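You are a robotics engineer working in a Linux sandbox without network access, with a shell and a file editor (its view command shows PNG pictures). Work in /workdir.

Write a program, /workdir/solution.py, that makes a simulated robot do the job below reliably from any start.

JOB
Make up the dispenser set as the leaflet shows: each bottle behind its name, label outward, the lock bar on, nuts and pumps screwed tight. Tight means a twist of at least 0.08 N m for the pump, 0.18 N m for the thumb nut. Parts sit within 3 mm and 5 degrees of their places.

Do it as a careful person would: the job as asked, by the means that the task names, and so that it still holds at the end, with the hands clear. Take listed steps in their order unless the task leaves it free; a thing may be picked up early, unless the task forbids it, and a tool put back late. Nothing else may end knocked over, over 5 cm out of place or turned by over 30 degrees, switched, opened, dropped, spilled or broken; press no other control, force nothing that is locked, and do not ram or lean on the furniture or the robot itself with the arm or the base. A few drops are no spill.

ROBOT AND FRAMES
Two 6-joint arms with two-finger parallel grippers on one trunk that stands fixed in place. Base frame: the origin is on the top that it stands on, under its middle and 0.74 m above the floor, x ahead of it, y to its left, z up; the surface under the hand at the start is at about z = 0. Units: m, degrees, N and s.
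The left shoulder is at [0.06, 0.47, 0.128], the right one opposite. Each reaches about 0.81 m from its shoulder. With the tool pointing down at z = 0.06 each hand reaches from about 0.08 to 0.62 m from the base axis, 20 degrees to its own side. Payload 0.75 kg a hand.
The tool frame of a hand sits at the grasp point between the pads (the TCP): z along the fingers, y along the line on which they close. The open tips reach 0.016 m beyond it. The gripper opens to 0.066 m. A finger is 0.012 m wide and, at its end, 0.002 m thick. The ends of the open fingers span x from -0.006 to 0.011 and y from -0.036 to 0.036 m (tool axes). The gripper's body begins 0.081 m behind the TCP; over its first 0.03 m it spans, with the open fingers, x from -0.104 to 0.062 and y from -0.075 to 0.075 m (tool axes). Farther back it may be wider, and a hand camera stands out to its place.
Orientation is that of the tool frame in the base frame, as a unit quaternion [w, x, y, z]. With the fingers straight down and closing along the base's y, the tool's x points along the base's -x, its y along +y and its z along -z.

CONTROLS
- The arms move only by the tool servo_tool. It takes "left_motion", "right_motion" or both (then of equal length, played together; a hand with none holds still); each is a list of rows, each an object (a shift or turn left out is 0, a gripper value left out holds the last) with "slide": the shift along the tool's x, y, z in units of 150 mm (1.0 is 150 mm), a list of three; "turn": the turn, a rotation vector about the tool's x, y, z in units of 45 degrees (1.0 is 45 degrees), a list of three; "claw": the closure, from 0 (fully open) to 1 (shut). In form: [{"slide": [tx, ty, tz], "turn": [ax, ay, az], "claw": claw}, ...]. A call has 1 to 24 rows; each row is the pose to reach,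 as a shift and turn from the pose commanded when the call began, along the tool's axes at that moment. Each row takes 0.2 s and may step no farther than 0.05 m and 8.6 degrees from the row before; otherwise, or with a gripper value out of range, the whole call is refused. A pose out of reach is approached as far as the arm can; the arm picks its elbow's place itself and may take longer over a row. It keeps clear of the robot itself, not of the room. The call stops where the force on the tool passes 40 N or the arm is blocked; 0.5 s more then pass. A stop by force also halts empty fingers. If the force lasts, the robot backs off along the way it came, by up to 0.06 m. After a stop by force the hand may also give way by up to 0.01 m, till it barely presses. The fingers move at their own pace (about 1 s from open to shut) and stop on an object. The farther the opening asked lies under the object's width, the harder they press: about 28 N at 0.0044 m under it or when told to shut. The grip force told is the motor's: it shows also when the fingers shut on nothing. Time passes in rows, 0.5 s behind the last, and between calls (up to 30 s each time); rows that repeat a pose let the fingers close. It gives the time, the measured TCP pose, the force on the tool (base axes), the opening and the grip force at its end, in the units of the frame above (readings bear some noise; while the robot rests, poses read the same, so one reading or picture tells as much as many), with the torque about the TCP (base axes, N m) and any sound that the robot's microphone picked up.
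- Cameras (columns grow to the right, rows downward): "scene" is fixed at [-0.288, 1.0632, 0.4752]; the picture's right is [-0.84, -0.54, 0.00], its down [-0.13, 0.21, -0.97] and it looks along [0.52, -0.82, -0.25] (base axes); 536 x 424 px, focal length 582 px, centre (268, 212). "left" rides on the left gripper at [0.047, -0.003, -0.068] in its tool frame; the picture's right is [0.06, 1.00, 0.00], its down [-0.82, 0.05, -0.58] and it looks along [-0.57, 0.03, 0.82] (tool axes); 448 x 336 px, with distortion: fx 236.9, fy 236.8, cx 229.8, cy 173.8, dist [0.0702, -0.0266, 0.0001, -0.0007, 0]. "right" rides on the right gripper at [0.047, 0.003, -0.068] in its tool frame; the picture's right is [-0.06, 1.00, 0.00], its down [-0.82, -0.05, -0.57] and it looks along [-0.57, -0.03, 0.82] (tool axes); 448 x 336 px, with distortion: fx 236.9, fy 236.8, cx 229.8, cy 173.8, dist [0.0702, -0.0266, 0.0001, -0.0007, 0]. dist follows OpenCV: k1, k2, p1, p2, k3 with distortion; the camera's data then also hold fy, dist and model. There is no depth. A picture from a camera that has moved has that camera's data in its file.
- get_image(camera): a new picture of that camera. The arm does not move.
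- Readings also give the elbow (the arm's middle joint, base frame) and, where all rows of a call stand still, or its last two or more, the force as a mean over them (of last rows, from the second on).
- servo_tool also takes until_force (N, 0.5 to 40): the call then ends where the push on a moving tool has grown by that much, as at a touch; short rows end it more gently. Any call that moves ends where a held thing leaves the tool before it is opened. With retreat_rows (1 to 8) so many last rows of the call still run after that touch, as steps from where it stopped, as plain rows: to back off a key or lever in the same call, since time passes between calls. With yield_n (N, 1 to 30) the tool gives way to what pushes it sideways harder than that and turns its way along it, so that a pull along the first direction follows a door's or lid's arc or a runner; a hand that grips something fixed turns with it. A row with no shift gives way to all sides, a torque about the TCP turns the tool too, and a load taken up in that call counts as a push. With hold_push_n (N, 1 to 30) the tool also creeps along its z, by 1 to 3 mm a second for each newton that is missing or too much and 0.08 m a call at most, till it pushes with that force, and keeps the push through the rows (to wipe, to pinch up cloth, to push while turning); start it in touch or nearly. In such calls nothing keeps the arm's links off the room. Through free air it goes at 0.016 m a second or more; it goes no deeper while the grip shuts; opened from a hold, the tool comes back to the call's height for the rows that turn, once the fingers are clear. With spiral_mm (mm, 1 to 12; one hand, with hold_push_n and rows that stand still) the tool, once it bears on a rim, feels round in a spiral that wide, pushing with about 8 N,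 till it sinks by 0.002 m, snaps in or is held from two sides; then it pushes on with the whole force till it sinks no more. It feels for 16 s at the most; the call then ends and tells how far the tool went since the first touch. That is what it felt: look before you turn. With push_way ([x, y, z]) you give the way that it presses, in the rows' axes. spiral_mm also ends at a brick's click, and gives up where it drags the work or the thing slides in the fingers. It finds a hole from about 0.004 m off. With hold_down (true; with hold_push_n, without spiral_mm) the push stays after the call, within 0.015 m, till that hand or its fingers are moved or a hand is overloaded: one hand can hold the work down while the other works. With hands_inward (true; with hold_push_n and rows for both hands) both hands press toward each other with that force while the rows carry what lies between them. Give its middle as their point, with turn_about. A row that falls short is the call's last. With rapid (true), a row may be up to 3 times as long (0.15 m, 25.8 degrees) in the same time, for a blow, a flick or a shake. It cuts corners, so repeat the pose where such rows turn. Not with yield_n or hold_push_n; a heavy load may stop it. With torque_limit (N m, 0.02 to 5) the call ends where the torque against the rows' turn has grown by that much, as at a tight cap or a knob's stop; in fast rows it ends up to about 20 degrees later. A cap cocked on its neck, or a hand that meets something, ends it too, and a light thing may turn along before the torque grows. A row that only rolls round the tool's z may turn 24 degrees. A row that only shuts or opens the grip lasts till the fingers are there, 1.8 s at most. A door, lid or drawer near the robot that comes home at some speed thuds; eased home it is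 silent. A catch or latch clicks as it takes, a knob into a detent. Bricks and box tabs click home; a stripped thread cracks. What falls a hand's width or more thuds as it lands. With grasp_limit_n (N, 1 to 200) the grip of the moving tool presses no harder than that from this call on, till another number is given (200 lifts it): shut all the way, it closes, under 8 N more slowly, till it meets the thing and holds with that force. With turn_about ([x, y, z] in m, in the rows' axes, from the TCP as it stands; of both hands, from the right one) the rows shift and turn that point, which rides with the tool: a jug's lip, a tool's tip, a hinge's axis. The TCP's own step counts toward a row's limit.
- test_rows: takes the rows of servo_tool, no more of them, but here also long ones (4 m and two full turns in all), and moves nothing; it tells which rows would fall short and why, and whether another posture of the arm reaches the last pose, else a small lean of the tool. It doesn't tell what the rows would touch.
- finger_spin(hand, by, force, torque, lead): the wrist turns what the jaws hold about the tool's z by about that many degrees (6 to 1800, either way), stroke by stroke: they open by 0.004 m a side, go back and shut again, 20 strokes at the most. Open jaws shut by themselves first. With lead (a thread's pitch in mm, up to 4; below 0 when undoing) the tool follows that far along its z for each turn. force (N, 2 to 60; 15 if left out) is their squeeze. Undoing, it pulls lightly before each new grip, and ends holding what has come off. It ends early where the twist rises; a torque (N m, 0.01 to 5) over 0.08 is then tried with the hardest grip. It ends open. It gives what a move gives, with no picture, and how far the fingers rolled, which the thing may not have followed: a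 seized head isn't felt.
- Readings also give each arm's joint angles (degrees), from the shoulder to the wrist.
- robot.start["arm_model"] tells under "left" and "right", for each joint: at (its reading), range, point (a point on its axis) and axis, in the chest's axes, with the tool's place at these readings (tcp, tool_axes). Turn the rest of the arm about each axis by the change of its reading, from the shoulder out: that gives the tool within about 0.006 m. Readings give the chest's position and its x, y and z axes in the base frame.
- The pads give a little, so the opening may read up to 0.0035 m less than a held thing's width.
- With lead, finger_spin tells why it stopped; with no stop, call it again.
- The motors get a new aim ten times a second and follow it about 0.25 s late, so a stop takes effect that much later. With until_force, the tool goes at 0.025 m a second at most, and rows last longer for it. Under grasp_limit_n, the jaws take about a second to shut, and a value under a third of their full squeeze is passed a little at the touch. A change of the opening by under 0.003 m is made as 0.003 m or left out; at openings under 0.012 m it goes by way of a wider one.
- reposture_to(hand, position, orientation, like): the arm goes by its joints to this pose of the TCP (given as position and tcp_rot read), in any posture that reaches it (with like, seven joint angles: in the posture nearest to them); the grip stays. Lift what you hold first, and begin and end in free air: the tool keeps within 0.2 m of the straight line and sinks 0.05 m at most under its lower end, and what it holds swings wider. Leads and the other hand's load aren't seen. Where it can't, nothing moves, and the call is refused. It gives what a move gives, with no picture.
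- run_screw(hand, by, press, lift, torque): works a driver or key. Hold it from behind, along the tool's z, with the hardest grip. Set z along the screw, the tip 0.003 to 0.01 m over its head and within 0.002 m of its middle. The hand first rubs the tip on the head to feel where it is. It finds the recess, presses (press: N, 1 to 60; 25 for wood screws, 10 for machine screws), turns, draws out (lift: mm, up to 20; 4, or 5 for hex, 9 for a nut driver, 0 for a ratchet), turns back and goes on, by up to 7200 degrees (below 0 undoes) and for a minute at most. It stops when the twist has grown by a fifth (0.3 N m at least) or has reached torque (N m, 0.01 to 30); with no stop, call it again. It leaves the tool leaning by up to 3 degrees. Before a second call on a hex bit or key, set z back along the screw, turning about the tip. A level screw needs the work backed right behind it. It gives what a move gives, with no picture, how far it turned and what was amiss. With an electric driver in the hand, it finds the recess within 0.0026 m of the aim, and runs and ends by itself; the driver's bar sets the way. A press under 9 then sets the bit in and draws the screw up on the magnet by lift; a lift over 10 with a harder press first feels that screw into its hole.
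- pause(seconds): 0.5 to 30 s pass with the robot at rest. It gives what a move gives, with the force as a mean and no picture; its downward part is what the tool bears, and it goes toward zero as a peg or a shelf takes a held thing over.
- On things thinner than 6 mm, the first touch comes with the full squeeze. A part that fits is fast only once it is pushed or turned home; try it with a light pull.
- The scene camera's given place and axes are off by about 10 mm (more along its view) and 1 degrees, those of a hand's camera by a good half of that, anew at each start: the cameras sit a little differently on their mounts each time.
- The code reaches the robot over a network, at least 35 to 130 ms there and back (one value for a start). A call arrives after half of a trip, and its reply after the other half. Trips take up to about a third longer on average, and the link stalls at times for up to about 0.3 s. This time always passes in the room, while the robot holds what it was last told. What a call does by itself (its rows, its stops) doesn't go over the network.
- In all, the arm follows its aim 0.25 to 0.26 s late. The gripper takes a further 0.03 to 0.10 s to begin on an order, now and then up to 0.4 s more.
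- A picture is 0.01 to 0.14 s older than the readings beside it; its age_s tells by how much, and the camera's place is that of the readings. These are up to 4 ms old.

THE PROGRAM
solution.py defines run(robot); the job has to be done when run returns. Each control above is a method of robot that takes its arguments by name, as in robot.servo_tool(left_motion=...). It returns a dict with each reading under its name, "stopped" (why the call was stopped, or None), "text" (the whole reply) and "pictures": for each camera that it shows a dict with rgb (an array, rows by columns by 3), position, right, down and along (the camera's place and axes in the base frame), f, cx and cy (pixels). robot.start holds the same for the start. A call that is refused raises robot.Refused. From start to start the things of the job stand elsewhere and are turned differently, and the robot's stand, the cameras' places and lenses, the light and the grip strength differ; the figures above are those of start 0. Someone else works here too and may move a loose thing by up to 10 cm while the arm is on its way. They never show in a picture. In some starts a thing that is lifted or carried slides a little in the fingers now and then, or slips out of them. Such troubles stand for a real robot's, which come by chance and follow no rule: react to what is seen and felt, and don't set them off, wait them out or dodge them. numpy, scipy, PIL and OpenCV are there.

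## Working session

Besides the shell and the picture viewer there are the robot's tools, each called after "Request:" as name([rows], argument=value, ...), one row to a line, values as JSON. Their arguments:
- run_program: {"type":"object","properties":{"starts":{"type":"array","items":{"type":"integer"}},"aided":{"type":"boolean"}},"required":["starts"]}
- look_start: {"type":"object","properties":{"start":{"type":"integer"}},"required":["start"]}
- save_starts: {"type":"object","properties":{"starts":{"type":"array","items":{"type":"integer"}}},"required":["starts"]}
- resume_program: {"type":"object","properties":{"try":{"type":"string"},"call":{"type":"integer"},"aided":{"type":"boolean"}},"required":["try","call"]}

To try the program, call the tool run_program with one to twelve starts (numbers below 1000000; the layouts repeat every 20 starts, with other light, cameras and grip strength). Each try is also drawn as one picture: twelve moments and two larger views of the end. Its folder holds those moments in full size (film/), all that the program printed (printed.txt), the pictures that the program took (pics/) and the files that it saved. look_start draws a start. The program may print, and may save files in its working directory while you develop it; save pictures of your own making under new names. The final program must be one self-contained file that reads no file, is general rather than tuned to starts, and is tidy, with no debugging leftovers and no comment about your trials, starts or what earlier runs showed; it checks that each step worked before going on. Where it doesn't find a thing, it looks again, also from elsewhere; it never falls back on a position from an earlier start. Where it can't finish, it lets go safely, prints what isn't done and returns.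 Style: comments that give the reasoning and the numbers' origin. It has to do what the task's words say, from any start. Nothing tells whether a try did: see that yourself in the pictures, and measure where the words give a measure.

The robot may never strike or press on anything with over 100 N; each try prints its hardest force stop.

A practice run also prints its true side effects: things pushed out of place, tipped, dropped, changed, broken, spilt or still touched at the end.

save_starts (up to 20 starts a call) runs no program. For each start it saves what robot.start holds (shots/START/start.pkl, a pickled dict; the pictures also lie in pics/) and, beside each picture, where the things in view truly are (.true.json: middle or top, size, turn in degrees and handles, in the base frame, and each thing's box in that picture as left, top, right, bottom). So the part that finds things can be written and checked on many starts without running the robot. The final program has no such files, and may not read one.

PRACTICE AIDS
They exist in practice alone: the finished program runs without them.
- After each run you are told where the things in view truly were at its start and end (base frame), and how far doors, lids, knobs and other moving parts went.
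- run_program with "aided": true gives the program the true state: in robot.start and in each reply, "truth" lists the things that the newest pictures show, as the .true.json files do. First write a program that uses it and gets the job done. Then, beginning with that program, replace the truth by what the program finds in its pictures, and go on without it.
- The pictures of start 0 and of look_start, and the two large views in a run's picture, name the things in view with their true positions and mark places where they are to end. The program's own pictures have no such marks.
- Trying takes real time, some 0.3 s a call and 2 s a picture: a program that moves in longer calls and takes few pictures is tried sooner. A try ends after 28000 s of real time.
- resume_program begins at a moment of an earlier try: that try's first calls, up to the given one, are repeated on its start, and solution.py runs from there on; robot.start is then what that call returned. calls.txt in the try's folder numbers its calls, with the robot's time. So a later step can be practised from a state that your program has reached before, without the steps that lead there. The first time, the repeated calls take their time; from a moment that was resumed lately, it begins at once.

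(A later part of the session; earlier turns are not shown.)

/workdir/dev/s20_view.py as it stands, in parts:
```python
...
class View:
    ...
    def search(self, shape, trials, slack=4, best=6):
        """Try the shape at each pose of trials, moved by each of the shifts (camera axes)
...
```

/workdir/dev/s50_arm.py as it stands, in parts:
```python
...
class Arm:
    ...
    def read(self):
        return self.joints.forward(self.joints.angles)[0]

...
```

```bash
cd /workdir && cat dev/e29.py; cat dev/e28.py; cat dev/s70_moves.py dev/s86_bottles.py dev/s88_bar.py
```

```text
# provoke: caught and free parts, parts forgotten on their thread
_drops = ScrewWork.drops_on
_done = set()
def drops_on(self, arm):
    thing = arm.held
    ok = _drops(self, arm)
    if not ok or id(thing) in _done: return ok
    _done.add(id(thing))
    k = (self.nuts + self.pumps).index(thing)
    say('PROVOKE', k)
    arm.relax(); arm.roll((60 if k in (1, 3) else 18) * DEG, 6 * DEG, 1 * MM)
    if k in (1, 3):
        self.leave_on_thread(arm); thing.turned = None
        raise Trouble("PROVOKED forgotten")
    if k == 4: raise Trouble("PROVOKED caught")
    return False
ScrewWork.drops_on = drops_on

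# provoke: rejected bottles, caught and free parts
_release, _drops = Handling.release, ScrewWork.drops_on
_done = set()
def release(self, arm, opening):
    thing = arm.held
    _release(self, arm, opening)
    if thing.kind is BOTTLE and id(thing) not in _done:
        _done.add(id(thing)); raise Trouble("PROVOKED bottle")
def drops_on(self, arm):
    thing = arm.held
    ok = _drops(self, arm)
    if not ok or id(thing) in _done: return ok
    _done.add(id(thing))
    k = (self.nuts + self.pumps).index(thing)
    say('PROVOKE', k)
    if k in (0, 2, 4):
        arm.relax(); arm.roll((60 if k == 0 else 30) * DEG, 6 * DEG, 1 * MM)
    if k == 4: raise Trouble("PROVOKED caught")
    return False
Handling.release, ScrewWork.drops_on = release, drops_on


# ---------------------------------------------------------------- getting about

HEADINGS = np.arange(0, 360, 15) * DEG


class Worker(Scene):
    """Moves that keep clear of the parts, and looks from where they can be seen."""

    def other(self, arm):
        return self.right if arm is self.left else self.left

    def ceiling(self, arm, *poses):
        """The height at which the hand with what it holds, turned as it is or as in these
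        poses, passes 0.02 m over everything."""
        parts = [thing for thing in self.things if thing.known and thing is not arm.held]
        tops = [carry(part.pose, part.kind.skin)[:, 2].max() for part in parts]
        # Parts not seen yet are no higher than a pump in its rack, lost ones than a pump on a neck.
        lost = any(thing.touched and not (thing.known or thing.placed) for thing in self.things)
        tops.append(0.175 if lost else RACK_TOP + 0.04)
        load = [carry(arm.held.at, arm.held.kind.skin)] if arm.held else []
        points = np.vstack([TIPS, CORNERS, *load])
        return max(tops) + max(-(points @ T[2, :3]).min() for T in (arm.pose, *poses)) + 0.02

    def travel(self, arm, T, opening=None):
        """Go up, across and down to T; the other arm first gets out of the way."""
        if not self.other(arm).parked:
            self.park(self.other(arm))
        self.cross(arm, T, opening)

    def cross(self, arm, T, opening=None):
        height = self.ceiling(arm, T)
        tip = arm.held.at[:3, 3] if arm.held else (0, 0, 0)
        ends = [arm.aloft(end, height, tip) for end in (arm.pose, T) if end[2, 3] < height - 0.004]
        arm.go(*ends, T, opening=opening)

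    def park(self, arm):
        """Wait high over the arm's own tray."""
        self.cross(arm, hand_pose((0.33, arm.sign * 0.32, max(0.24, self.ceiling(arm))), 0))

    def vantages(self, arm, point, heading, distance, lean=0.0):
        """Poses in reach and in the clear from which to see a point, the best first."""
        height = self.ceiling(arm)
        for extra in (0, 12 * DEG, 24 * DEG):
            for turn in (0, 20, -20, 45, -45, 70, -70):
                T = vantage(point, heading + turn * DEG, distance, lean + extra)
                if T[2, 3] < height and (arm.held or self.clearance(T, GAPE) < 0.03):
                    T = raised(T, height)
                if arm.solve(T) is not None:
                    yield T

    def look_at(self, arm, point, heading, distance, lean=0.0):
        """A picture of a point from about this heading, or None if it is out of sight."""
        for T in self.vantages(arm, point, heading, distance, lean):
            self.travel(arm, T)
            return arm.view()
        return None

    def outward(self, arm, point):
        """The heading from the arm's shoulder to a point."""
        return heading_of(point - arm.joints.shoulder)


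# ---------------------------------------------------------------- names and bottles

# Points on a name's plate (stand's frame), and in lines across a bottle's label.
NAME_PLATE = np.array(list(itertools.product(range(-24, 25, 3), (-40,), (14, 17, 20, 23, 26)))) * MM
LABEL = np.array([[(x, -24, z) for x in range(-13, 14, 2)] for z in range(42, 76)]) * MM
LETTERS = 0.12      # a line of letters is darker than the paper by over this share


class BottleWork(Salvage):
    """Putting each bottle behind its name, label outward."""

    def read_names(self):
        """Find the side that bears the names. Each name's plate has its bottle's colour."""
        stand = self.stand
        for lean, arm in itertools.product((25, 35, 15), self.arms):
            view = self.look_at(arm, stand.middle, -arm.sign * 90 * DEG, 0.25, lean * DEG)
            if view is None or not self.track_stand(view):
                continue
            if arm.camera.seen_from(stand)[1, 3] > 0:
                stand.turn(np.pi)
            # The top's glow tints this face, so the plates are compared with the wood
            # beside them: green is about 0.15 less red, orange 0.25 more.
            at = stand.seen_from(arm.camera)
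            *plates, wood = [view.redness(carry(at, NAME_PLATE + (x, 0, 0)))
                             for x in (-PITCH, 0, PITCH, 0.11)]
            note("names", plates=np.array(plates) - wood)  #DEV
            green, orange = np.argmin(plates), np.argmax(plates)
            if plates[green] < wood - 0.06 and plates[orange] > wood + 0.08:
                for bottle, k in zip(self.bottles, (green, 3 - green - orange, orange)):
                    bottle.goal = pose(((k - 1) * PITCH, 0, POCKET_FLOOR))
                return
        raise Trouble("the names on the stand were not found")

    def lettering(self, view, bottle):
        """For each face in sight, by its turn from the front: how much darker the line
        of the name (0.058 m up) is than the blank lines over and under it."""
        at, screens, found = bottle.seen_from(view.arm.camera), Group(self.screens(bottle)), {}
        eye = inverse(at)[:3, 3]
        for turn in np.arange(4) * np.pi / 2:
            face = upright(0, 0, 0, turn)
            points = carry(face, LABEL)
            pixels, shown = view.in_view(carry(at, points))
            shown &= ~screens.hides(eye, points.reshape(-1, 3)).reshape(shown.shape)
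            columns = shown.all(0)
            slant = -unit(eye - points.mean((0, 1))) @ face[:3, 1]
            if slant < 0.12 or columns.mean() < 0.5:
                continue
            lines = cv2.remap(view.tones[..., 0].copy(), pixels.astype(np.float32), None, cv2.INTER_LINEAR)
            lines = np.convolve(lines[:, columns].mean(1), np.ones(3) / 3, "valid")
            darker = max(1 - lines[k] / min(lines[:k].max(), lines[k:].max()) for k in range(10, 22))
            if darker > LETTERS or slant > 0.3:     # at a glance, letters may blur away
                found[turn] = darker
        note("lettering", name=bottle.name, faces={round(t / DEG): round(float(v), 3) for t, v in found.items()})  #DEV
        return found

    def find_label(self, bottle):
        """By how much the label is turned from the bottle's front. The faces are looked at one
        by one, till it is seen or three are blank. The first is the one nearest to the arm, or in
        the stand the outward one: along the row, a neighbour's edge could pass for letters."""
        faces, facing = {}, yaw_of(bottle.pose) + np.pi / 2     # the heading from which its front is seen
        in_stand = length(self.astray(bottle)[0]) < 0.03
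        first = yaw_of(self.stand.pose) + np.pi / 2 if in_stand else np.pi / 8
        turns = sorted(np.arange(4) * np.pi / 2, key=lambda turn: abs(wrap(facing + turn - first)))
        for turn, lean in itertools.product(turns, (8, 25)):
            if turn in faces:
                continue
            view = self.peer(bottle.middle, facing + turn, 0.26, lean * DEG)
            if view is not None and self.track(view, bottle, 0.4):
                faces.update(self.lettering(view, bottle))
            if max(faces.values(), default=0) > LETTERS:
                return max(faces, key=faces.get)
        if len(faces) == 3:
            return next(turn for turn in turns if turn not in faces)
        raise Trouble(f"the label of the {bottle.name} was not found")

    def set_bottle(self, bottle):
        """Put the bottle into its pocket, and see that it is down and shows its label."""
        self.locate(self.left, bottle, self.bottles)
        if tilt_of(bottle.pose) < 35 * DEG:
            bottle.turn(self.find_label(bottle))
        if not self.sits(bottle):
            # The tips go 0.018 m under the shoulder, no more, so as to fit between two bottles.
            # Looking across the stand, the camera sees it on both sides of the bottle.
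            grips = [grip_at(0, BOTTLE_SHOULDER - 2 * MM, h * DEG) for h in (90, -90, 0, 180)]
            arm = self.take(bottle, self.arms, grips)
            self.bring(arm, 0.06)
            self.enter(arm, 28 * MM, DECK - POCKET_FLOOR, 2.2 * MM, (6 * MM, 3 * MM))
            self.seat(arm)
            self.release(arm, 55 * MM)
            if self.find_label(bottle) != 0:
                raise Trouble(f"the label of the {bottle.name} does not face outward")
        self.join(bottle)


# ---------------------------------------------------------------- the lock bar

class BarWork(BottleWork):
    """Laying the lock bar over necks and studs."""

    def set_bar(self):
        bar = self.bar
        bar.goal = pose((0, 0, BAR_SEAT))
        self.locate(self.right, bar, [self.rack, bar, *self.pumps])
        if abs(wrap(yaw_of(bar.pose) - yaw_of(self.stand.pose))) > 90 * DEG:    # its ends are alike
            bar.turn(np.pi)
        if not self.sits(bar):
            # The tips end flush with its underside, where they will come between two bottles.
            grips = [grip_at(x, 16 * MM, h * DEG) for x in BAR_GRIPS for h in (0, 180)]
            grips.sort(key=lambda g: (-min(self.clearance(bar.pose @ g, BAR.opening, bar), 8 * MM),
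                                      (bar.pose @ g)[0, 0] > 0))
            arm = self.take(bar, self.arms[::-1], grips)
            self.bring(arm, 0.05)
            # The necks stand 0.027 m over its seat and guide it to the studs.
            self.enter(arm, 34 * MM, STUD_TIP - BAR_SEAT, 4 * MM, (3 * MM, 2 * MM), 1 * DEG)
            self.seat(arm)
            self.release(arm, BAR.opening)
        self.join(bar)
```

```bash
cd /workdir && cat > tmp/liftlag.py <<'E'
import glob,re,sys
import numpy as np
rows=[]
for f in sorted(glob.glob('runs/*/dev.txt')):
    if int(f.split('/')[1][:3])<40: continue
    L=open(f).read().split('\n')
    for i,l in enumerate(L):
        if ' gripped ' in l and i+3<len(L) and ' go [' in L[i+1] and ' hold ' in L[i+2]:
            m=re.search(r'go \[(.*?)\] hd (\S+) lean (\S+) off \[(.*?)\] \[.*?\] F \[(.*?)\]',L[i+1])
            name=re.search(r'(?:OK |BAD) (.*?) r[\d-]',L[i+3])
            rows.append((name[1] if name else '?',float(m[4].split()[2]),float(m[5].split()[2]),float(m[3]),f.split('/')[1],L[i+1][:4]))
import collections
d=collections.defaultdict(list)
for r in rows: d[r[0]].append(r)
for k,v in d.items():
    z=np.array([r[1] for r in v]); print(k,len(v),'min %.1f p1 %.1f p5 %.1f med %.1f max %.1f'%(z.min(),*np.percentile(z,[1,5,50]),z.max()))
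    for r in sorted(v,key=lambda r:r[1])[:4]: print('   ',r)
E
python3 tmp/liftlag.py
echo; echo "--- heights of settle in slanting grips / F maxima of go"
python3 - <<'E'
import glob,re,numpy as np
rows=[]
for f in sorted(glob.glob('/workdir/runs/*/dev.txt')):
    if int(f.split('/')[3][:3])<50: continue
    L=open(f).read().split('\n')
    for i,l in enumerate(L):
        if ' gripped ' in l and ' go [' in L[i-1] and ' go [' in L[i+1]:
            m=re.search(r'go \[(.*?)\] hd (\S+) lean (\S+) off \[(.*?)\] \[.*?\] F \[(.*?)\]',L[i-1])
            if m and float(m[3])>10: rows.append((f.split('/')[3],L[i-1][:4],m[1],m[3],m[4],m[5]))
for r in rows: print(r)
E
```

```text
thumb nut 187 min -22.3 p1 -17.3 p5 -6.0 med -2.3 max 3.8
    ('thumb nut', -22.3, -4.5, 53.0, '049_start100', '539 ')
    ('thumb nut', -17.6, -15.1, 17.0, '075_start247', '439 ')
    ('thumb nut', -17.3, -15.0, 22.0, '074_start241', '460 ')
    ('thumb nut', -15.0, -13.1, 21.0, '074_start241', '359 ')
pump 209 min -19.4 p1 -16.8 p5 -7.1 med -2.7 max 2.1
    ('pump', -19.4, -22.4, 0.0, '050_start206', '812 ')
    ('pump', -18.1, -21.6, 1.0, '050_start206', '964 ')
    ('pump', -16.8, -19.7, 1.0, '050_start206', '889 ')
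    ('pump', -16.5, -19.1, 1.0, '050_start206', '854 ')
shampoo bottle 77 min -0.9 p1 -0.7 p5 -0.3 med 1.5 max 5.5
    ('shampoo bottle', -0.9, -5.3, 0.0, '051_start219', ' 62 ')
    ('shampoo bottle', -0.7, -6.6, 1.0, '052_start222', ' 47 ')
    ('shampoo bottle', -0.6, -5.5, 0.0, '050_start206', ' 81 ')
    ('shampoo bottle', -0.3, -6.0, 0.0, '046_start102', ' 65 ')
conditioner bottle 77 min -0.4 p1 -0.1 p5 0.9 med 3.4 max 6.2
    ('conditioner bottle', -0.4, -6.5, 1.0, '051_start216', '108 ')
    ('conditioner bottle', 0.0, -6.2, 0.0, '057_start227', '103 ')
    ('conditioner bottle', 0.2, -5.8, 0.0, '052_start224', '107 ')
    ('conditioner bottle', 0.7, -8.4, 55.0, '049_start102', '163 ')
body wash bottle 76 min -1.8 p1 -1.7 p5 -1.4 med 0.6 max 3.1
    ('body wash bottle', -1.8, -5.6, 0.0, '074_start255', '232 ')
    ('body wash bottle', -1.7, -5.9, 1.0, '075_start241', '144 ')
    ('body wash bottle', -1.7, -6.4, 1.0, '075_start250', '142 ')
    ('body wash bottle', -1.4, -5.8, 1.0, '051_start216', '147 ')
lock bar 77 min -5.9 p1 -5.1 p5 -3.8 med -1.1 max 1.3
    ('lock bar', -5.9, -4.0, 1.0, '051_start219', '194 ')
    ('lock bar', -4.8, -4.0, 0.0, '050_start209', '193 ')
    ('lock bar', -4.7, -3.6, 0.0, '057_start229', '174 ')
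    ('lock bar', -4.0, -4.1, 0.0, '057_start235', '182 ')

--- heights of settle in slanting grips / F maxima of go
('074_start241', '357 ', '99.9 -21.7 140.9', '21', '-0.2 0.0 -2.6', '0.5 6.0 -0.2')
('074_start241', '458 ', '97.0 -1.2 140.6', '22', '0.2 -0.3 -0.9', '0.7 -3.4 -1.4')
('075_start247', '437 ', '102.7 -23.0 142.3', '17', '0.2 -0.2 -0.6', '-1.0 6.5 -2.2')
```

```bash
cd /workdir && grep -n "TROUBLE\|salvage\|PROVOKE\|caught\|standing on\|DONE" runs/075_start247/dev.txt | cut -c1-330 | head -70
```

```text
2:  0 DONE {'step': 'finding the left camera'}
4:  0 DONE {'step': 'finding the right camera'}
46: 42 DONE {'step': 'bringing the stand within reach'}
51: 45 DONE {'step': 'reading the names'}
129: 91 DONE {'step': 'the shampoo bottle'}
200:135 DONE {'step': 'the conditioner bottle'}
268:176 DONE {'step': 'the body wash bottle'}
339:216 DONE {'step': 'the lock bar'}
389:245 PROVOKE 0
394:250 caught {'name': 'thumb nut', 'rose': 21.8758}
540:386 DONE {'step': 'the first thumb nut'}
588:414 PROVOKE 1
591:418 TROUBLE {'text': 'PROVOKED forgotten'}
604:428 salvage {'side': 'left', 'lean': -15.0, 'hand': '[101.8 -20.0 143.9] yaw -158.3 tilt 16.2', 'to': '[313.6 257.5 6.2] yaw -120.0 tilt 0.0', 'then': '[319.1 257.5 30.1] yaw -180.0 tilt 15.0', 'room': 0.0097, 'ways': 123}
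620:441 TROUBLE {'text': 'the left arm was stopped: stopped in row 22 (left hand): the force on the tool passed its limit at 46 N (t'}
654:467 salvage {'side': 'right', 'lean': 145.0, 'hand': '[66.1 -67.8 11.4] yaw 150.0 tilt 30.3', 'to': '[149.7 113.4 16.0] yaw -136.7 tilt 80.0', 'then': '[144.5 116.5 24.0] yaw -30.0 tilt 45.0', 'room': 0.0049, 'ways': 28}
664:476 TROUBLE {'text': 'the right arm was stopped: stopped in row 2 (right hand): the force on the tool passed its limit at 40 N (t'}
679:488 salvage {'side': 'right', 'lean': 145.0, 'hand': '[65.0 -68.0 12.9] yaw 149.5 tilt 26.8', 'to': '[149.7 113.4 16.0] yaw -136.7 tilt 80.0', 'then': '[144.5 116.5 24.0] yaw -30.0 tilt 45.0', 'room': 0.0053, 'ways': 32}
688:496 TROUBLE {'text': 'the right arm was stopped: stopped in row 2 (right hand): the force on the tool passed its limit at 40 N (t'}
703:508 salvage {'side': 'right', 'lean': -135.0, 'hand': '[61.3 -68.3 14.8] yaw -45.8 tilt 39.1', 'to': '[149.5 113.6 16.1] yaw -129.9 tilt 80.0', 'then': '[146.2 115.6 22.3] yaw 150.0 tilt 35.0', 'room': 0.0048, 'ways': 29}
710:513 TROUBLE {'text': 'the right arm was stopped: stopped in row 3 (right hand): the force on the tool passed its limit at 40 N (t'}
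725:525 salvage {'side': 'right', 'lean': -135.0, 'hand': '[62.3 -67.7 13.4] yaw -44.0 tilt 39.3', 'to': '[149.5 113.6 16.1] yaw -129.9 tilt 80.0', 'then': '[146.2 115.6 22.3] yaw 150.0 tilt 35.0', 'room': 0.0048, 'ways': 29}
732:530 TROUBLE {'text': 'the right arm was stopped: stopped in row 3 (right hand): the force on the tool passed its limit at 40 N (t'}
747:542 salvage {'side': 'right', 'lean': 145.0, 'hand': '[66.2 -65.2 11.0] yaw 165.2 tilt 29.0', 'to': '[149.5 113.8 15.7] yaw -152.9 tilt 80.0', 'then': '[144.2 116.9 23.7] yaw -30.0 tilt 45.0', 'room': 0.005, 'ways': 28}
759:553 TROUBLE {'text': 'the right arm was stopped: stopped in row 2 (right hand): the force on the tool passed its limit at 44 N (t'}
774:565 salvage {'side': 'right', 'lean': 145.0, 'hand': '[63.9 -69.7 12.7] yaw 135.0 tilt 28.6', 'to': '[149.5 113.6 16.1] yaw -129.9 tilt 80.0', 'then': '[144.3 116.7 24.1] yaw -30.0 tilt 45.0', 'room': 0.0055, 'ways': 25}
783:573 TROUBLE {'text': 'the right arm was stopped: stopped in row 2 (right hand): the force on the tool passed its limit at 40 N (t'}
798:585 salvage {'side': 'right', 'lean': 145.0, 'hand': '[66.2 -65.4 12.0] yaw 164.5 tilt 25.9', 'to': '[149.5 113.8 15.7] yaw -152.9 tilt 80.0', 'then': '[144.2 116.9 23.7] yaw -30.0 tilt 45.0', 'room': 0.0056, 'ways': 31}
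809:595 TROUBLE {'text': 'the right arm was stopped: stopped in row 2 (right hand): the force on the tool passed its limit at 41 N (t'}
824:607 salvage {'side': 'right', 'lean': -135.0, 'hand': '[62.2 -68.0 14.3] yaw -47.2 tilt 38.8', 'to': '[149.5 113.6 16.1] yaw -129.9 tilt 80.0', 'then': '[146.2 115.6 22.3] yaw 150.0 tilt 35.0', 'room': 0.005, 'ways': 26}
831:612 TROUBLE {'text': 'the right arm was stopped: stopped in row 3 (right hand): the force on the tool passed its limit at 40 N (t'}
```

```bash
cd /workdir && grep -n -B12 -A8 "^539 " runs/049_start100/dev.txt | cut -c1-260; echo; sed -n 588,665p runs/075_start247/dev.txt | cut -c1-260
```

```text
719-527 salvage {'side': 'right', 'lean': -125.0, 'hand': '[308.5 18.3 130.2] yaw -105.8 tilt 54.6', 'to': '[213.9 170.7 16.0] yaw 152.7 tilt 80.0', 'then': '[216.6 175.5 23.5] yaw 60.0 tilt 25.0', 'room': -0.0002, 'ways': 171}
720-528 l go [330.0 320.0 240.0] hd -0 lean 0 off [-1.3 -0.4 -5.6] [0.7 0.9 -0.2] F [4.0 -3.3 2.0] lag [-0.4 -1.0 -0.1 0.0 0.0 0.3] mv [-25.8 -32.7 34.3 -8.9 5.4 79.3] 
721-529 r go [294.2 -45.3 176.5] hd 74 lean 55 off [-1.7 -1.7 -17.1] [-1.7 1.1 0.3] F [-2.1 -3.7 0.0] lag [0.1 -1.1 -0.4 -0.1 -0.2 0.2] mv [23.9 10.3 18.0 60.1 -69.3 -100.4] 
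722-530    r OK  thumb nut r0.79 m0.87 n37 c0.00 s1 [312.0 26.4 134.3] yaw 1.3 tilt 1.2
723-531 r go [303.8 -5.3 148.1] hd 76 lean 54 off [-1.3 0.7 -14.1] [-1.2 0.6 0.3] F [-2.9 -4.7 1.9] lag [-0.0 -1.2 -0.6 -0.6 0.0 0.6] mv [3.0 9.0 -6.7 2.2 -4.3 -2.4] 
724-532    r OK  thumb nut r0.81 m0.89 n40 c0.00 s1 [311.9 26.3 134.2] yaw 1.4 tilt 1.7
725-533 r go [309.7 18.1 130.4] hd 77 lean 53 off [1.9 5.7 0.5] [0.3 -0.3 -0.1] F [-3.2 -4.1 6.6] lag [-0.2 -0.5 0.8 0.4 0.3 -0.2] mv [1.4 4.8 -5.8 -0.9 -1.7 1.3] 
726-534 r go [309.7 18.1 130.4] hd 77 lean 53 off [0.9 5.7 0.4] [0.3 -0.6 0.5] F [2.1 4.1 5.8] lag [-0.3 -1.3 1.5 -0.3 0.2 0.5] mv [-0.0 -0.0 0.1 0.9 0.3 -1.4] 
727-535 r go [309.7 18.1 130.4] hd 77 lean 53 off [0.1 2.8 0.5] [0.1 0.1 -0.2] F [1.7 3.4 4.9] lag [-0.5 -1.3 1.5 0.2 0.3 -0.1] mv [-0.0 -0.5 0.6 -1.0 -0.1 1.8] 
728-536 r go [309.7 18.1 130.4] hd 77 lean 53 off [-0.6 1.9 0.8] [0.3 0.0 0.0] F [1.7 6.1 6.0] lag [-0.5 -1.2 1.4 -0.8 0.4 0.3] mv [-0.1 -0.2 0.4 1.5 0.1 -1.7] 
729-537 r go [309.7 18.1 130.4] hd 77 lean 53 off [-0.7 -0.1 0.8] [0.4 0.3 -0.2] F [3.8 5.4 4.0] lag [-0.5 -1.0 1.1 -1.9 0.4 1.6] mv [-0.1 -0.3 0.4 0.4 0.0 -0.1] 
730-538 gripped {'opening': 0.0242, 'squeeze': 33.4}
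731:539 r go [301.8 19.8 161.6] hd 77 lean 53 off [-1.5 -3.1 -22.3] [-2.4 1.3 0.2] F [1.3 5.5 -4.5] lag [-0.3 -2.8 -0.3 -0.7 0.0 1.0] mv [-0.1 -0.9 -1.9 -13.8 3.3 14.2] 
732-540 hold {'steady': 0.5659, 'slid': 0.6837}
733-540    r OK  thumb nut r0.68 m0.73 n58 c0.00 s2 in hand [10.5 -0.1 -10.1 108.8 -83.2 -54.5]
734-542 r go [216.4 175.0 59.6] hd -121 lean 26 off [6.8 -3.8 -13.3] [-1.6 -0.3 -0.7] F [0.0 2.1 2.3] lag [0.1 -1.4 1.3 -0.1 -0.5 0.7] mv [19.7 42.2 -65.7 -57.8 43.5 -100.9] 
735-543 hold {'steady': 0.6656, 'slid': 0.7164}
736-543    r OK  thumb nut r0.72 m0.75 n76 c0.00 s0 in hand [11.1 -0.0 -10.7 110.6 -84.7 -52.4]
737-544 r go [216.2 174.7 42.7] hd -120 lean 29 off [8.3 -4.0 -15.4] [-1.9 -0.3 -1.1] F [3.5 12.0 2.6] lag [0.4 -2.9 2.4 0.0 -1.3 0.4] mv [0.2 -0.8 5.7 -2.3 -6.6 2.4] 
738-545 r go [216.2 174.7 42.7] hd -120 lean 29 off [7.5 -3.5 -15.5] [-1.5 -0.4 -0.6] F [3.9 11.9 0.1] lag [0.7 -3.0 1.9 0.6 -0.7 -0.3] mv [0.0 -0.5 1.1 0.1 -1.2 -0.3] 
739-546 r go [216.2 174.7 42.7] hd -120 lean 29 off [-1.2 -2.2 -15.5] [-1.4 0.2 0.2] F [1.7 9.7 -1.4] lag [0.4 -3.2 1.5 0.3 -0.6 -0.0] mv [0.6 -0.3 0.5 0.8 -0.3 -0.4] 

414 PROVOKE 1
415 CALL reposture_to {'hand': 'left', 'position': [0.0968201011276631, -0.02575742935825348, 0.15564418066370383], 'orientation': [0.047237540245179815, 0.6212101190818548, 0.7817388807721047, -0.02740301135039811], 'like': [86.51457425148098, 24.219407275229
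417 CALL reposture_to {'hand': 'left', 'position': [0.0967648032830267, -0.026024754692088536, 0.15546454067486778], 'orientation': [0.05190650438455956, 0.9280662679152794, 0.3687716573633133, -0.0024863398592305298], 'like': [86.39562104078215, 24.4447631341
418 TROUBLE {'text': 'PROVOKED forgotten'}
419 l go [94.7 -25.0 177.5] hd -139 lean 5 off [-0.8 0.2 -3.7] [0.4 0.2 -0.5] F [-0.3 -2.6 -2.3] lag [0.0 -1.5 -1.2 -0.0 0.1 -0.0] mv [0.0 -0.0 -5.1 0.2 5.6 -0.5] 
420 l go [176.3 117.4 286.8] hd -72 lean 15 off [-1.5 -0.4 -1.9] [0.3 0.3 -0.2] F [2.6 -5.3 2.3] lag [-0.2 -1.1 -0.2 -0.0 -0.2 0.3] mv [-14.4 -31.4 22.3 0.8 -0.4 53.2] 
421    l OK  stand r0.73 m0.74 n487 c0.00 s5 [217.2 -5.4 2.8] yaw -168.4 tilt 0.5
422 l go [330.0 320.0 240.0] hd -0 lean 0 off [-3.7 1.1 -1.6] [-0.0 0.2 -0.1] F [-2.3 0.4 -1.2] lag [-0.1 -0.1 -0.8 -0.2 0.2 0.3] mv [-42.6 -3.6 11.2 -0.0 6.4 29.3] 
423 r go [92.3 -112.0 211.1] hd 85 lean 12 off [-1.4 -5.8 -12.0] [-1.9 0.2 -0.0] F [0.9 -4.5 -3.0] lag [-0.1 -0.1 -1.4 0.1 0.0 -0.5] mv [55.4 1.8 5.4 0.1 -18.7 -29.2] 
424    examine thumb nut [97.6 -18.9 119.3] yaw -98.9 tilt 2.9 r0.74/v1.0
425 r go [79.0 -26.6 222.0] hd 20 lean 12 off [-0.1 -2.9 -8.6] [-1.3 -0.0 0.1] F [1.5 -6.3 -2.8] lag [0.1 0.0 -1.7 -0.1 0.3 0.4] mv [8.1 22.1 -30.3 -11.7 16.5 72.8] 
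426    examine thumb nut [98.9 -22.8 122.2] yaw -98.3 tilt 2.2 r0.72/v1.0 r0.72/v1.0
427 r go [112.0 -38.6 224.9] hd 130 lean 12 off [-3.5 -0.5 -11.2] [-1.4 0.3 0.6] F [0.4 8.6 2.1] lag [-0.5 -1.3 -0.6 0.1 0.2 -0.1] mv [-13.8 -4.0 5.3 21.2 -5.0 -124.6] 
428    examine thumb nut [96.4 -22.6 120.1] yaw -98.0 tilt 1.5 r0.68/v1.0 r0.72/v1.0 r0.73/v1.0
428 hunted {'name': 'thumb nut', 'at': '[96.4 -22.6 120.1] yaw -98.0 tilt 1.5'}
428 measure {'off': [[-1.1, -5.1, 4.0]], 'turn': [0.2, -1.6, 70.5]}
428 salvage {'side': 'left', 'lean': -15.0, 'hand': '[101.8 -20.0 143.9] yaw -158.3 tilt 16.2', 'to': '[313.6 257.5 6.2] yaw -120.0 tilt 0.0', 'then': '[319.1 257.5 30.1] yaw -180.0 tilt 15.0', 'room': 0.0097, 'ways': 123}
429 r go [330.0 -320.0 240.0] hd -0 lean 0 off [-4.8 -2.0 -6.6] [-0.6 1.3 0.3] F [-3.0 -2.6 -2.5] lag [-0.2 -0.4 -1.0 -0.2 -0.1 0.6] mv [-49.8 -19.6 18.8 -9.7 8.4 81.2] 
430 l go [122.0 -10.4 220.7] hd 22 lean 16 off [-1.0 0.6 -8.7] [1.3 0.0 -0.0] F [-1.5 9.1 -2.9] lag [-0.1 -0.5 -1.0 0.4 0.0 0.1] mv [47.1 33.7 -37.7 15.9 1.4 70.3] 
431    l OK  thumb nut r0.69 m0.74 n59 c0.00 s2 [96.8 -25.2 117.4] yaw -98.5 tilt 1.4
432 l go [110.2 -20.0 170.9] hd 22 lean 16 off [0.3 0.6 -8.0] [0.9 0.2 -0.1] F [-0.4 -0.8 2.2] lag [0.2 -0.5 -0.1 0.1 -0.1 -0.2] mv [1.5 2.8 5.2 0.2 -6.6 -0.9] 
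433    l OK  thumb nut r0.70 m0.73 n83 c0.00 s0 [96.7 -25.1 118.6] yaw -96.8 tilt 2.2
434 l go [102.7 -23.0 142.3] hd 24 lean 17 off [1.3 1.6 -3.3] [0.5 -0.0 0.1] F [0.3 -2.5 2.6] lag [0.3 -0.6 -0.1 0.2 -0.0 0.4] mv [0.6 -0.1 4.9 0.9 -5.7 1.0] 
435 l go [102.7 -23.0 142.3] hd 24 lean 17 off [1.1 2.0 -3.4] [0.7 0.1 0.2] F [-1.1 4.9 -1.3] lag [0.2 -0.7 -0.8 0.2 -0.1 -0.0] mv [0.0 0.1 -0.1 0.0 0.2 0.2] 
436 l go [102.7 -23.0 142.3] hd 24 lean 17 off [0.9 0.9 -2.2] [0.4 -0.0 0.1] F [-0.7 6.7 -2.4] lag [0.3 -0.7 -0.9 0.3 -0.2 -0.5] mv [0.1 -0.1 -0.1 -0.0 -0.1 -0.1] 
437 l go [102.7 -23.0 142.3] hd 24 lean 17 off [0.2 -0.2 -0.6] [0.2 -0.1 -0.1] F [-1.0 6.5 -2.2] lag [0.2 -0.9 -0.5 0.3 -0.4 -0.4] mv [0.1 0.1 -0.5 -0.0 0.2 -0.0] 
438 gripped {'opening': 0.025, 'squeeze': 31.2}
439 l go [102.9 -23.2 172.0] hd 23 lean 17 off [5.0 4.5 -17.6] [2.3 -0.5 0.1] F [-0.3 10.2 -15.1] lag [0.3 -1.8 -2.1 1.1 0.2 0.5] mv [-0.4 0.6 -3.6 -1.2 5.0 1.2] 
440 hold {'steady': 0.6735, 'slid': 0.6888}
440    l OK  thumb nut r0.67 m0.70 n90 c0.00 s1 in hand [0.7 -0.0 -23.9 10.7 -8.6 -119.1]
441 CALL servo_tool {} t 677.0 stops so far: 1, the hardest at 46 N | stopped in row 22 (left hand): the force on the tool passed its limit at 46 N (the readings are from after the stop); the commanded pose is now the measured one
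441 l go [317.5 256.8 59.8] hd -0 lean 11 off [-5.1 -7.4 87.4] [-2.4 -1.2 -1.0] F [1.3 -1.6 1.6] lag [0.1 -0.2 -0.1 0.1 -0.1 -0.1] mv [-40.4 -24.6 36.3 -9.8 -4.1 -65.6] stopped in row 22 (left hand): the force on the tool passed its limit at 46 N (the readings
441 TROUBLE {'text': 'the left arm was stopped: stopped in row 22 (left hand): the force on the tool passed its limit at 46 N (t'}
442 CALL reposture_to {'hand': 'left', 'position': [0.31209533816704954, 0.25065856927161717, 0.14606222046786], 'orientation': [-0.08453509039254806, -0.006914256280928543, 0.9963836391277032, 0.005065099311985527], 'like': [37.714677441984065, 2.564531783862
442 measure {'off': [[-263.1, -229.2, 7.7]], 'turn': [2.5, -0.4, 47.6]}
443 l go [312.5 249.3 179.7] hd -2 lean 10 off [-1.0 0.2 -6.5] [0.8 1.1 0.1] F [-0.1 0.0 -4.3] lag [0.0 -1.5 -0.8 -0.0 -0.1 0.2] mv [0.1 -0.4 -4.4 -0.0 6.1 0.8] 
444 l go [330.0 320.0 240.0] hd -0 lean 0 off [-2.2 0.1 -6.3] [0.5 1.3 -0.2] F [3.6 -2.4 0.3] lag [-0.1 -1.0 -0.4 -0.3 -0.2 -0.2] mv [-8.3 -11.1 0.3 -6.2 3.1 -6.3] 
445 r go [175.6 -125.0 286.8] hd 71 lean 15 off [-1.8 -2.1 -7.6] [-1.2 0.5 0.4] F [-1.0 -4.0 -4.1] lag [0.0 0.2 -1.4 -0.2 -0.2 -0.0] mv [42.3 1.5 -9.2 0.1 -7.4 -29.2] 
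446 pushed {'steady': 0.0564, 'pushed': 0.0715}
446    r BAD stand r0.06 m0.06 n610 c0.00 s1 [215.0 -4.1 0.0] yaw -168.4 tilt 0.2
446    r OK  find stand r0.57 m0.64 n344 c0.00 s17 [351.7 139.6 7.9] yaw -68.6 tilt 1.4
447 r go [324.1 34.9 227.7] hd 74 lean 17 off [-6.2 1.1 -11.4] [-1.2 0.7 1.2] F [0.4 2.2 3.4] lag [-0.5 0.2 -1.3 -0.3 0.3 0.3] mv [-10.1 43.1 -48.9 4.4 3.5 -12.9] 
448 pushed {'steady': 0.3699, 'pushed': 0.4336}
448    r BAD stand r0.37 m0.61 n720 c0.00 s40 [354.3 141.3 2.4] yaw 112.8 tilt 1.9
448    find stand NOT FOUND
449 r go [130.2 -46.6 268.1] hd 26 lean 15 off [-3.0 0.5 -11.4] [-1.2 0.4 0.7] F [0.6 8.1 3.0] lag [-0.1 -0.9 -1.0 -0.5 0.6 0.7] mv [25.7 -25.9 32.2 -17.6 2.7 72.5] 
450    r OK  stand r0.68 m0.69 n353 c0.00 s4 [354.0 141.4 1.7] yaw 112.1 tilt 1.9
451 r go [330.0 -320.0 268.0] hd -0 lean 0 off [-5.6 -2.4 -6.5] [-0.3 1.2 0.9] F [-4.1 -2.5 -3.7] lag [-0.0 0.1 -1.4 -0.2 0.2 0.6] mv [-58.0 -18.8 20.2 13.2 6.1 -30.8] 
452 l go [100.5 -21.2 173.6] hd 21 lean 12 off [0.7 1.7 -6.3] [1.0 -0.1 -0.1] F [0.4 1.2 0.5] lag [0.0 -0.5 -0.1 0.3 -0.2 -0.3] mv [51.0 35.3 -34.0 12.1 -3.8 72.2] 
453 hold {'steady': 0.2757, 'slid': 0.619}
453    l OK  thumb nut r0.62 m0.66 n73 c0.00 s6 in hand [-0.3 -0.2 -16.3 17.8 -11.4 -118.4]
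454 l go [101.4 -20.4 147.4] hd 21 lean 19 off [-1.9 1.6 -14.8] [2.1 0.2 -0.2] F [1.3 -9.6 -1.0] lag [-0.4 -2.0 0.0 0.4 -0.3 -0.6] mv [-2.1 -0.1 8.0 6.3 -7.8 -4.8] 
455 l go [101.4 -20.4 147.4] hd 21 lean 19 off [-0.9 0.9 -9.0] [1.2 0.3 -0.3] F [-0.1 -2.9 -2.6] lag [-0.3 -2.0 -0.8 0.2 -0.4 -0.3] mv [-0.2 -0.6 -0.1 0.4 -0.0 -0.4] 
456 l go [101.4 -20.4 147.4] hd 21 lean 19 off [0.7 -1.0 -1.2] [-0.2 -0.2 0.3] F [-0.2 -2.8 -2.4] lag [-0.2 -1.6 -0.8 0.1 0.1 0.2] mv [-0.0 -0.9 -0.1 -0.2 -0.6 0.4] 
457 l go [101.4 -20.4 131.4] hd 21 lean 19 off [0.1 0.8 2.7] [-0.3 -0.1 0.0] F [0.0 -0.8 1.8] lag [-0.1 -0.3 -0.3 0.3 0.1 -0.4] mv [-0.0 -0.1 2.4 0.3 -2.3 -1.2] 
458 CALL reposture_to {'hand': 'left', 'position': [0.10368721137022996, -0.019010742571309636, 0.14259990419052979], 'orientation': [-0.15437589288831463, -0.20241163101400417, 0.9662382718406888, -0.03976452383099121], 'like': [77.74611679313328, 23.78705008
460 l go [119.2 -12.3 190.7] hd 21 lean 19 off [-0.8 0.8 -7.2] [0.8 0.2 -0.2] F [0.3 -2.5 -1.6] lag [-0.2 -1.5 -1.0 0.2 0.3 0.1] mv [-2.2 -1.4 -7.4 -0.4 9.8 0.8] 
461 l go [330.0 320.0 240.0] hd -0 lean 0 off [-2.7 1.4 -4.5] [0.2 0.9 -0.1] F [0.6 -0.2 -2.6] lag [0.0 -0.9 -0.6 -0.3 -0.2 -0.2] mv [-46.5 -33.0 31.5 -18.5 4.5 -66.8] 
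462 r go [92.4 -107.2 211.1] hd 85 lean 12 off [-2.6 -7.6 -11.6] [-2.0 0.2 0.5] F [-0.5 -4.7 -2.7] lag [-0.1 0.3 -1.5 -0.2 -0.2 -0.1] mv [56.0 3.0 9.3 0.1 -23.4 -28.6] 
463    examine thumb nut [58.8 -63.7 11.2] yaw -0.5 tilt 5.5 r0.72/v1.0
464 r go [41.3 -73.5 174.8] hd 25 lean 12 off [-3.2 -5.3 -7.4] [-1.3 0.2 0.4] F [1.5 -5.5 -2.0] lag [-0.3 0.3 -1.6 -0.5 0.1 0.5] mv [14.0 12.3 -8.3 -12.1 4.1 76.4] 
465    examine thumb nut [58.7 -65.5 14.6] yaw 0.4 tilt 3.3 r0.57/v1.0 r0.76/v1.0
466 r go [72.9 -80.4 174.9] hd 135 lean 12 off [-5.4 -3.4 -8.7] [-1.4 0.1 0.7] F [0.3 6.4 1.1] lag [-0.9 -0.9 -0.5 0.2 -0.0 -0.4] mv [-15.0 -3.2 4.1 21.8 -4.5 -130.2] 
467    examine thumb nut [58.1 -63.2 15.3] yaw 0.4 tilt 4.7 r0.69/v1.0 r0.61/v1.0 r0.72/v1.0
467 hunted {'name': 'thumb nut', 'at': '[58.1 -63.2 15.3] yaw 0.4 tilt 4.7'}
467 measure {'off': [[-198.6, 349.9, -96.1]], 'turn': [97.9, -144.2, -2.1]}
467 salvage {'side': 'right', 'lean': 145.0, 'hand': '[66.1 -67.8 11.4] yaw 150.0 tilt 30.3', 'to': '[149.7 113.4 16.0] yaw -136.7 tilt 80.0', 'then': '[144.5 116.5 24.0] yaw -30.0 tilt 45.0', 'room': 0.0049, 'ways': 28}
469 r go [101.4 -87.4 80.5] hd -30 lean 30 off [-4.1 -4.7 -5.9] [-1.0 0.5 0.6] F [-0.6 0.7 2.5] lag [-0.3 -0.0 -0.4 0.0 -0.3 0.0] mv [-14.6 7.1 14.5 25.6 -13.6 133.7] 
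470    r OK  thumb nut r0.91 m0.95 n81 c0.00 s2 [55.8 -64.4 16.8] yaw 0.6 tilt 1.3
471 r go [79.1 -76.6 36.9] hd -30 lean 34 off [-3.4 -5.6 -5.6] [-0.6 0.3 0.2] F [0.8 1.4 2.1] lag [-0.1 0.2 -0.8 -0.3 0.3 0.3] mv [2.3 5.6 3.4 9.0 -7.5 -8.0] 
472    r OK  thumb nut r0.91 m0.94 n107 c0.00 s1 [57.5 -63.3 17.2] yaw 0.6 tilt 0.8
473 r go [65.2 -67.7 12.5] hd -30 lean 34 off [1.6 -8.4 2.2] [-0.5 0.3 0.5] F [4.2 -21.0 21.1] lag [0.8 1.3 -1.5 0.6 -1.1 0.1] mv [1.3 2.9 0.1 3.1 -2.3 -2.6] 
474 r go [65.2 -67.7 12.5] hd -30 lean 34 off [1.6 -8.3 2.2] [-0.6 0.4 0.6] F [3.3 -22.1 21.8] lag [0.8 1.3 -1.4 0.7 -1.3 0.7] mv [-0.0 0.0 -0.1 -0.1 0.1 0.1] 
475 r go [65.2 -67.7 12.5] hd -30 lean 34 off [2.1 -7.2 2.2] [-0.6 0.5 -0.1] F [4.4 -26.2 24.7] lag [1.4 1.7 -1.9 0.7 -1.7 0.6] mv [-0.1 0.1 -0.1 0.3 -0.2 0.3] 
476 CALL servo_tool {} t 746.6 stops so far: 2, the hardest at 46 N | stopped in row 2 (right hand): the force on the tool passed its limit at 40 N (the readings are from after the stop); the commanded pose is now the measured one
476 r go [65.2 -67.7 12.5] hd -30 lean 34 off [1.7 -5.7 2.0] [-0.6 0.8 -0.0] F [-0.8 1.0 0.5] lag [0.9 1.0 -1.1 0.5 -1.2 0.2] mv [0.0 0.3 -0.4 0.1 0.2 0.0] stopped in row 2 (right hand): the force on the tool passed its limit at 40 N (the readings are from aft
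476 TROUBLE {'text': 'the right arm was stopped: stopped in row 2 (right hand): the force on the tool passed its limit at 40 N (t'}
477 CALL reposture_to {'hand': 'right', 'position': [0.05936152169806658, -0.07104926035150066, 0.00778395782801964], 'orientation': [-0.27090837321580963, 0.24977739996978157, 0.9281568126923545, 0.052391171380957446], 'like': [74.95745058403217, 19.286648871
```

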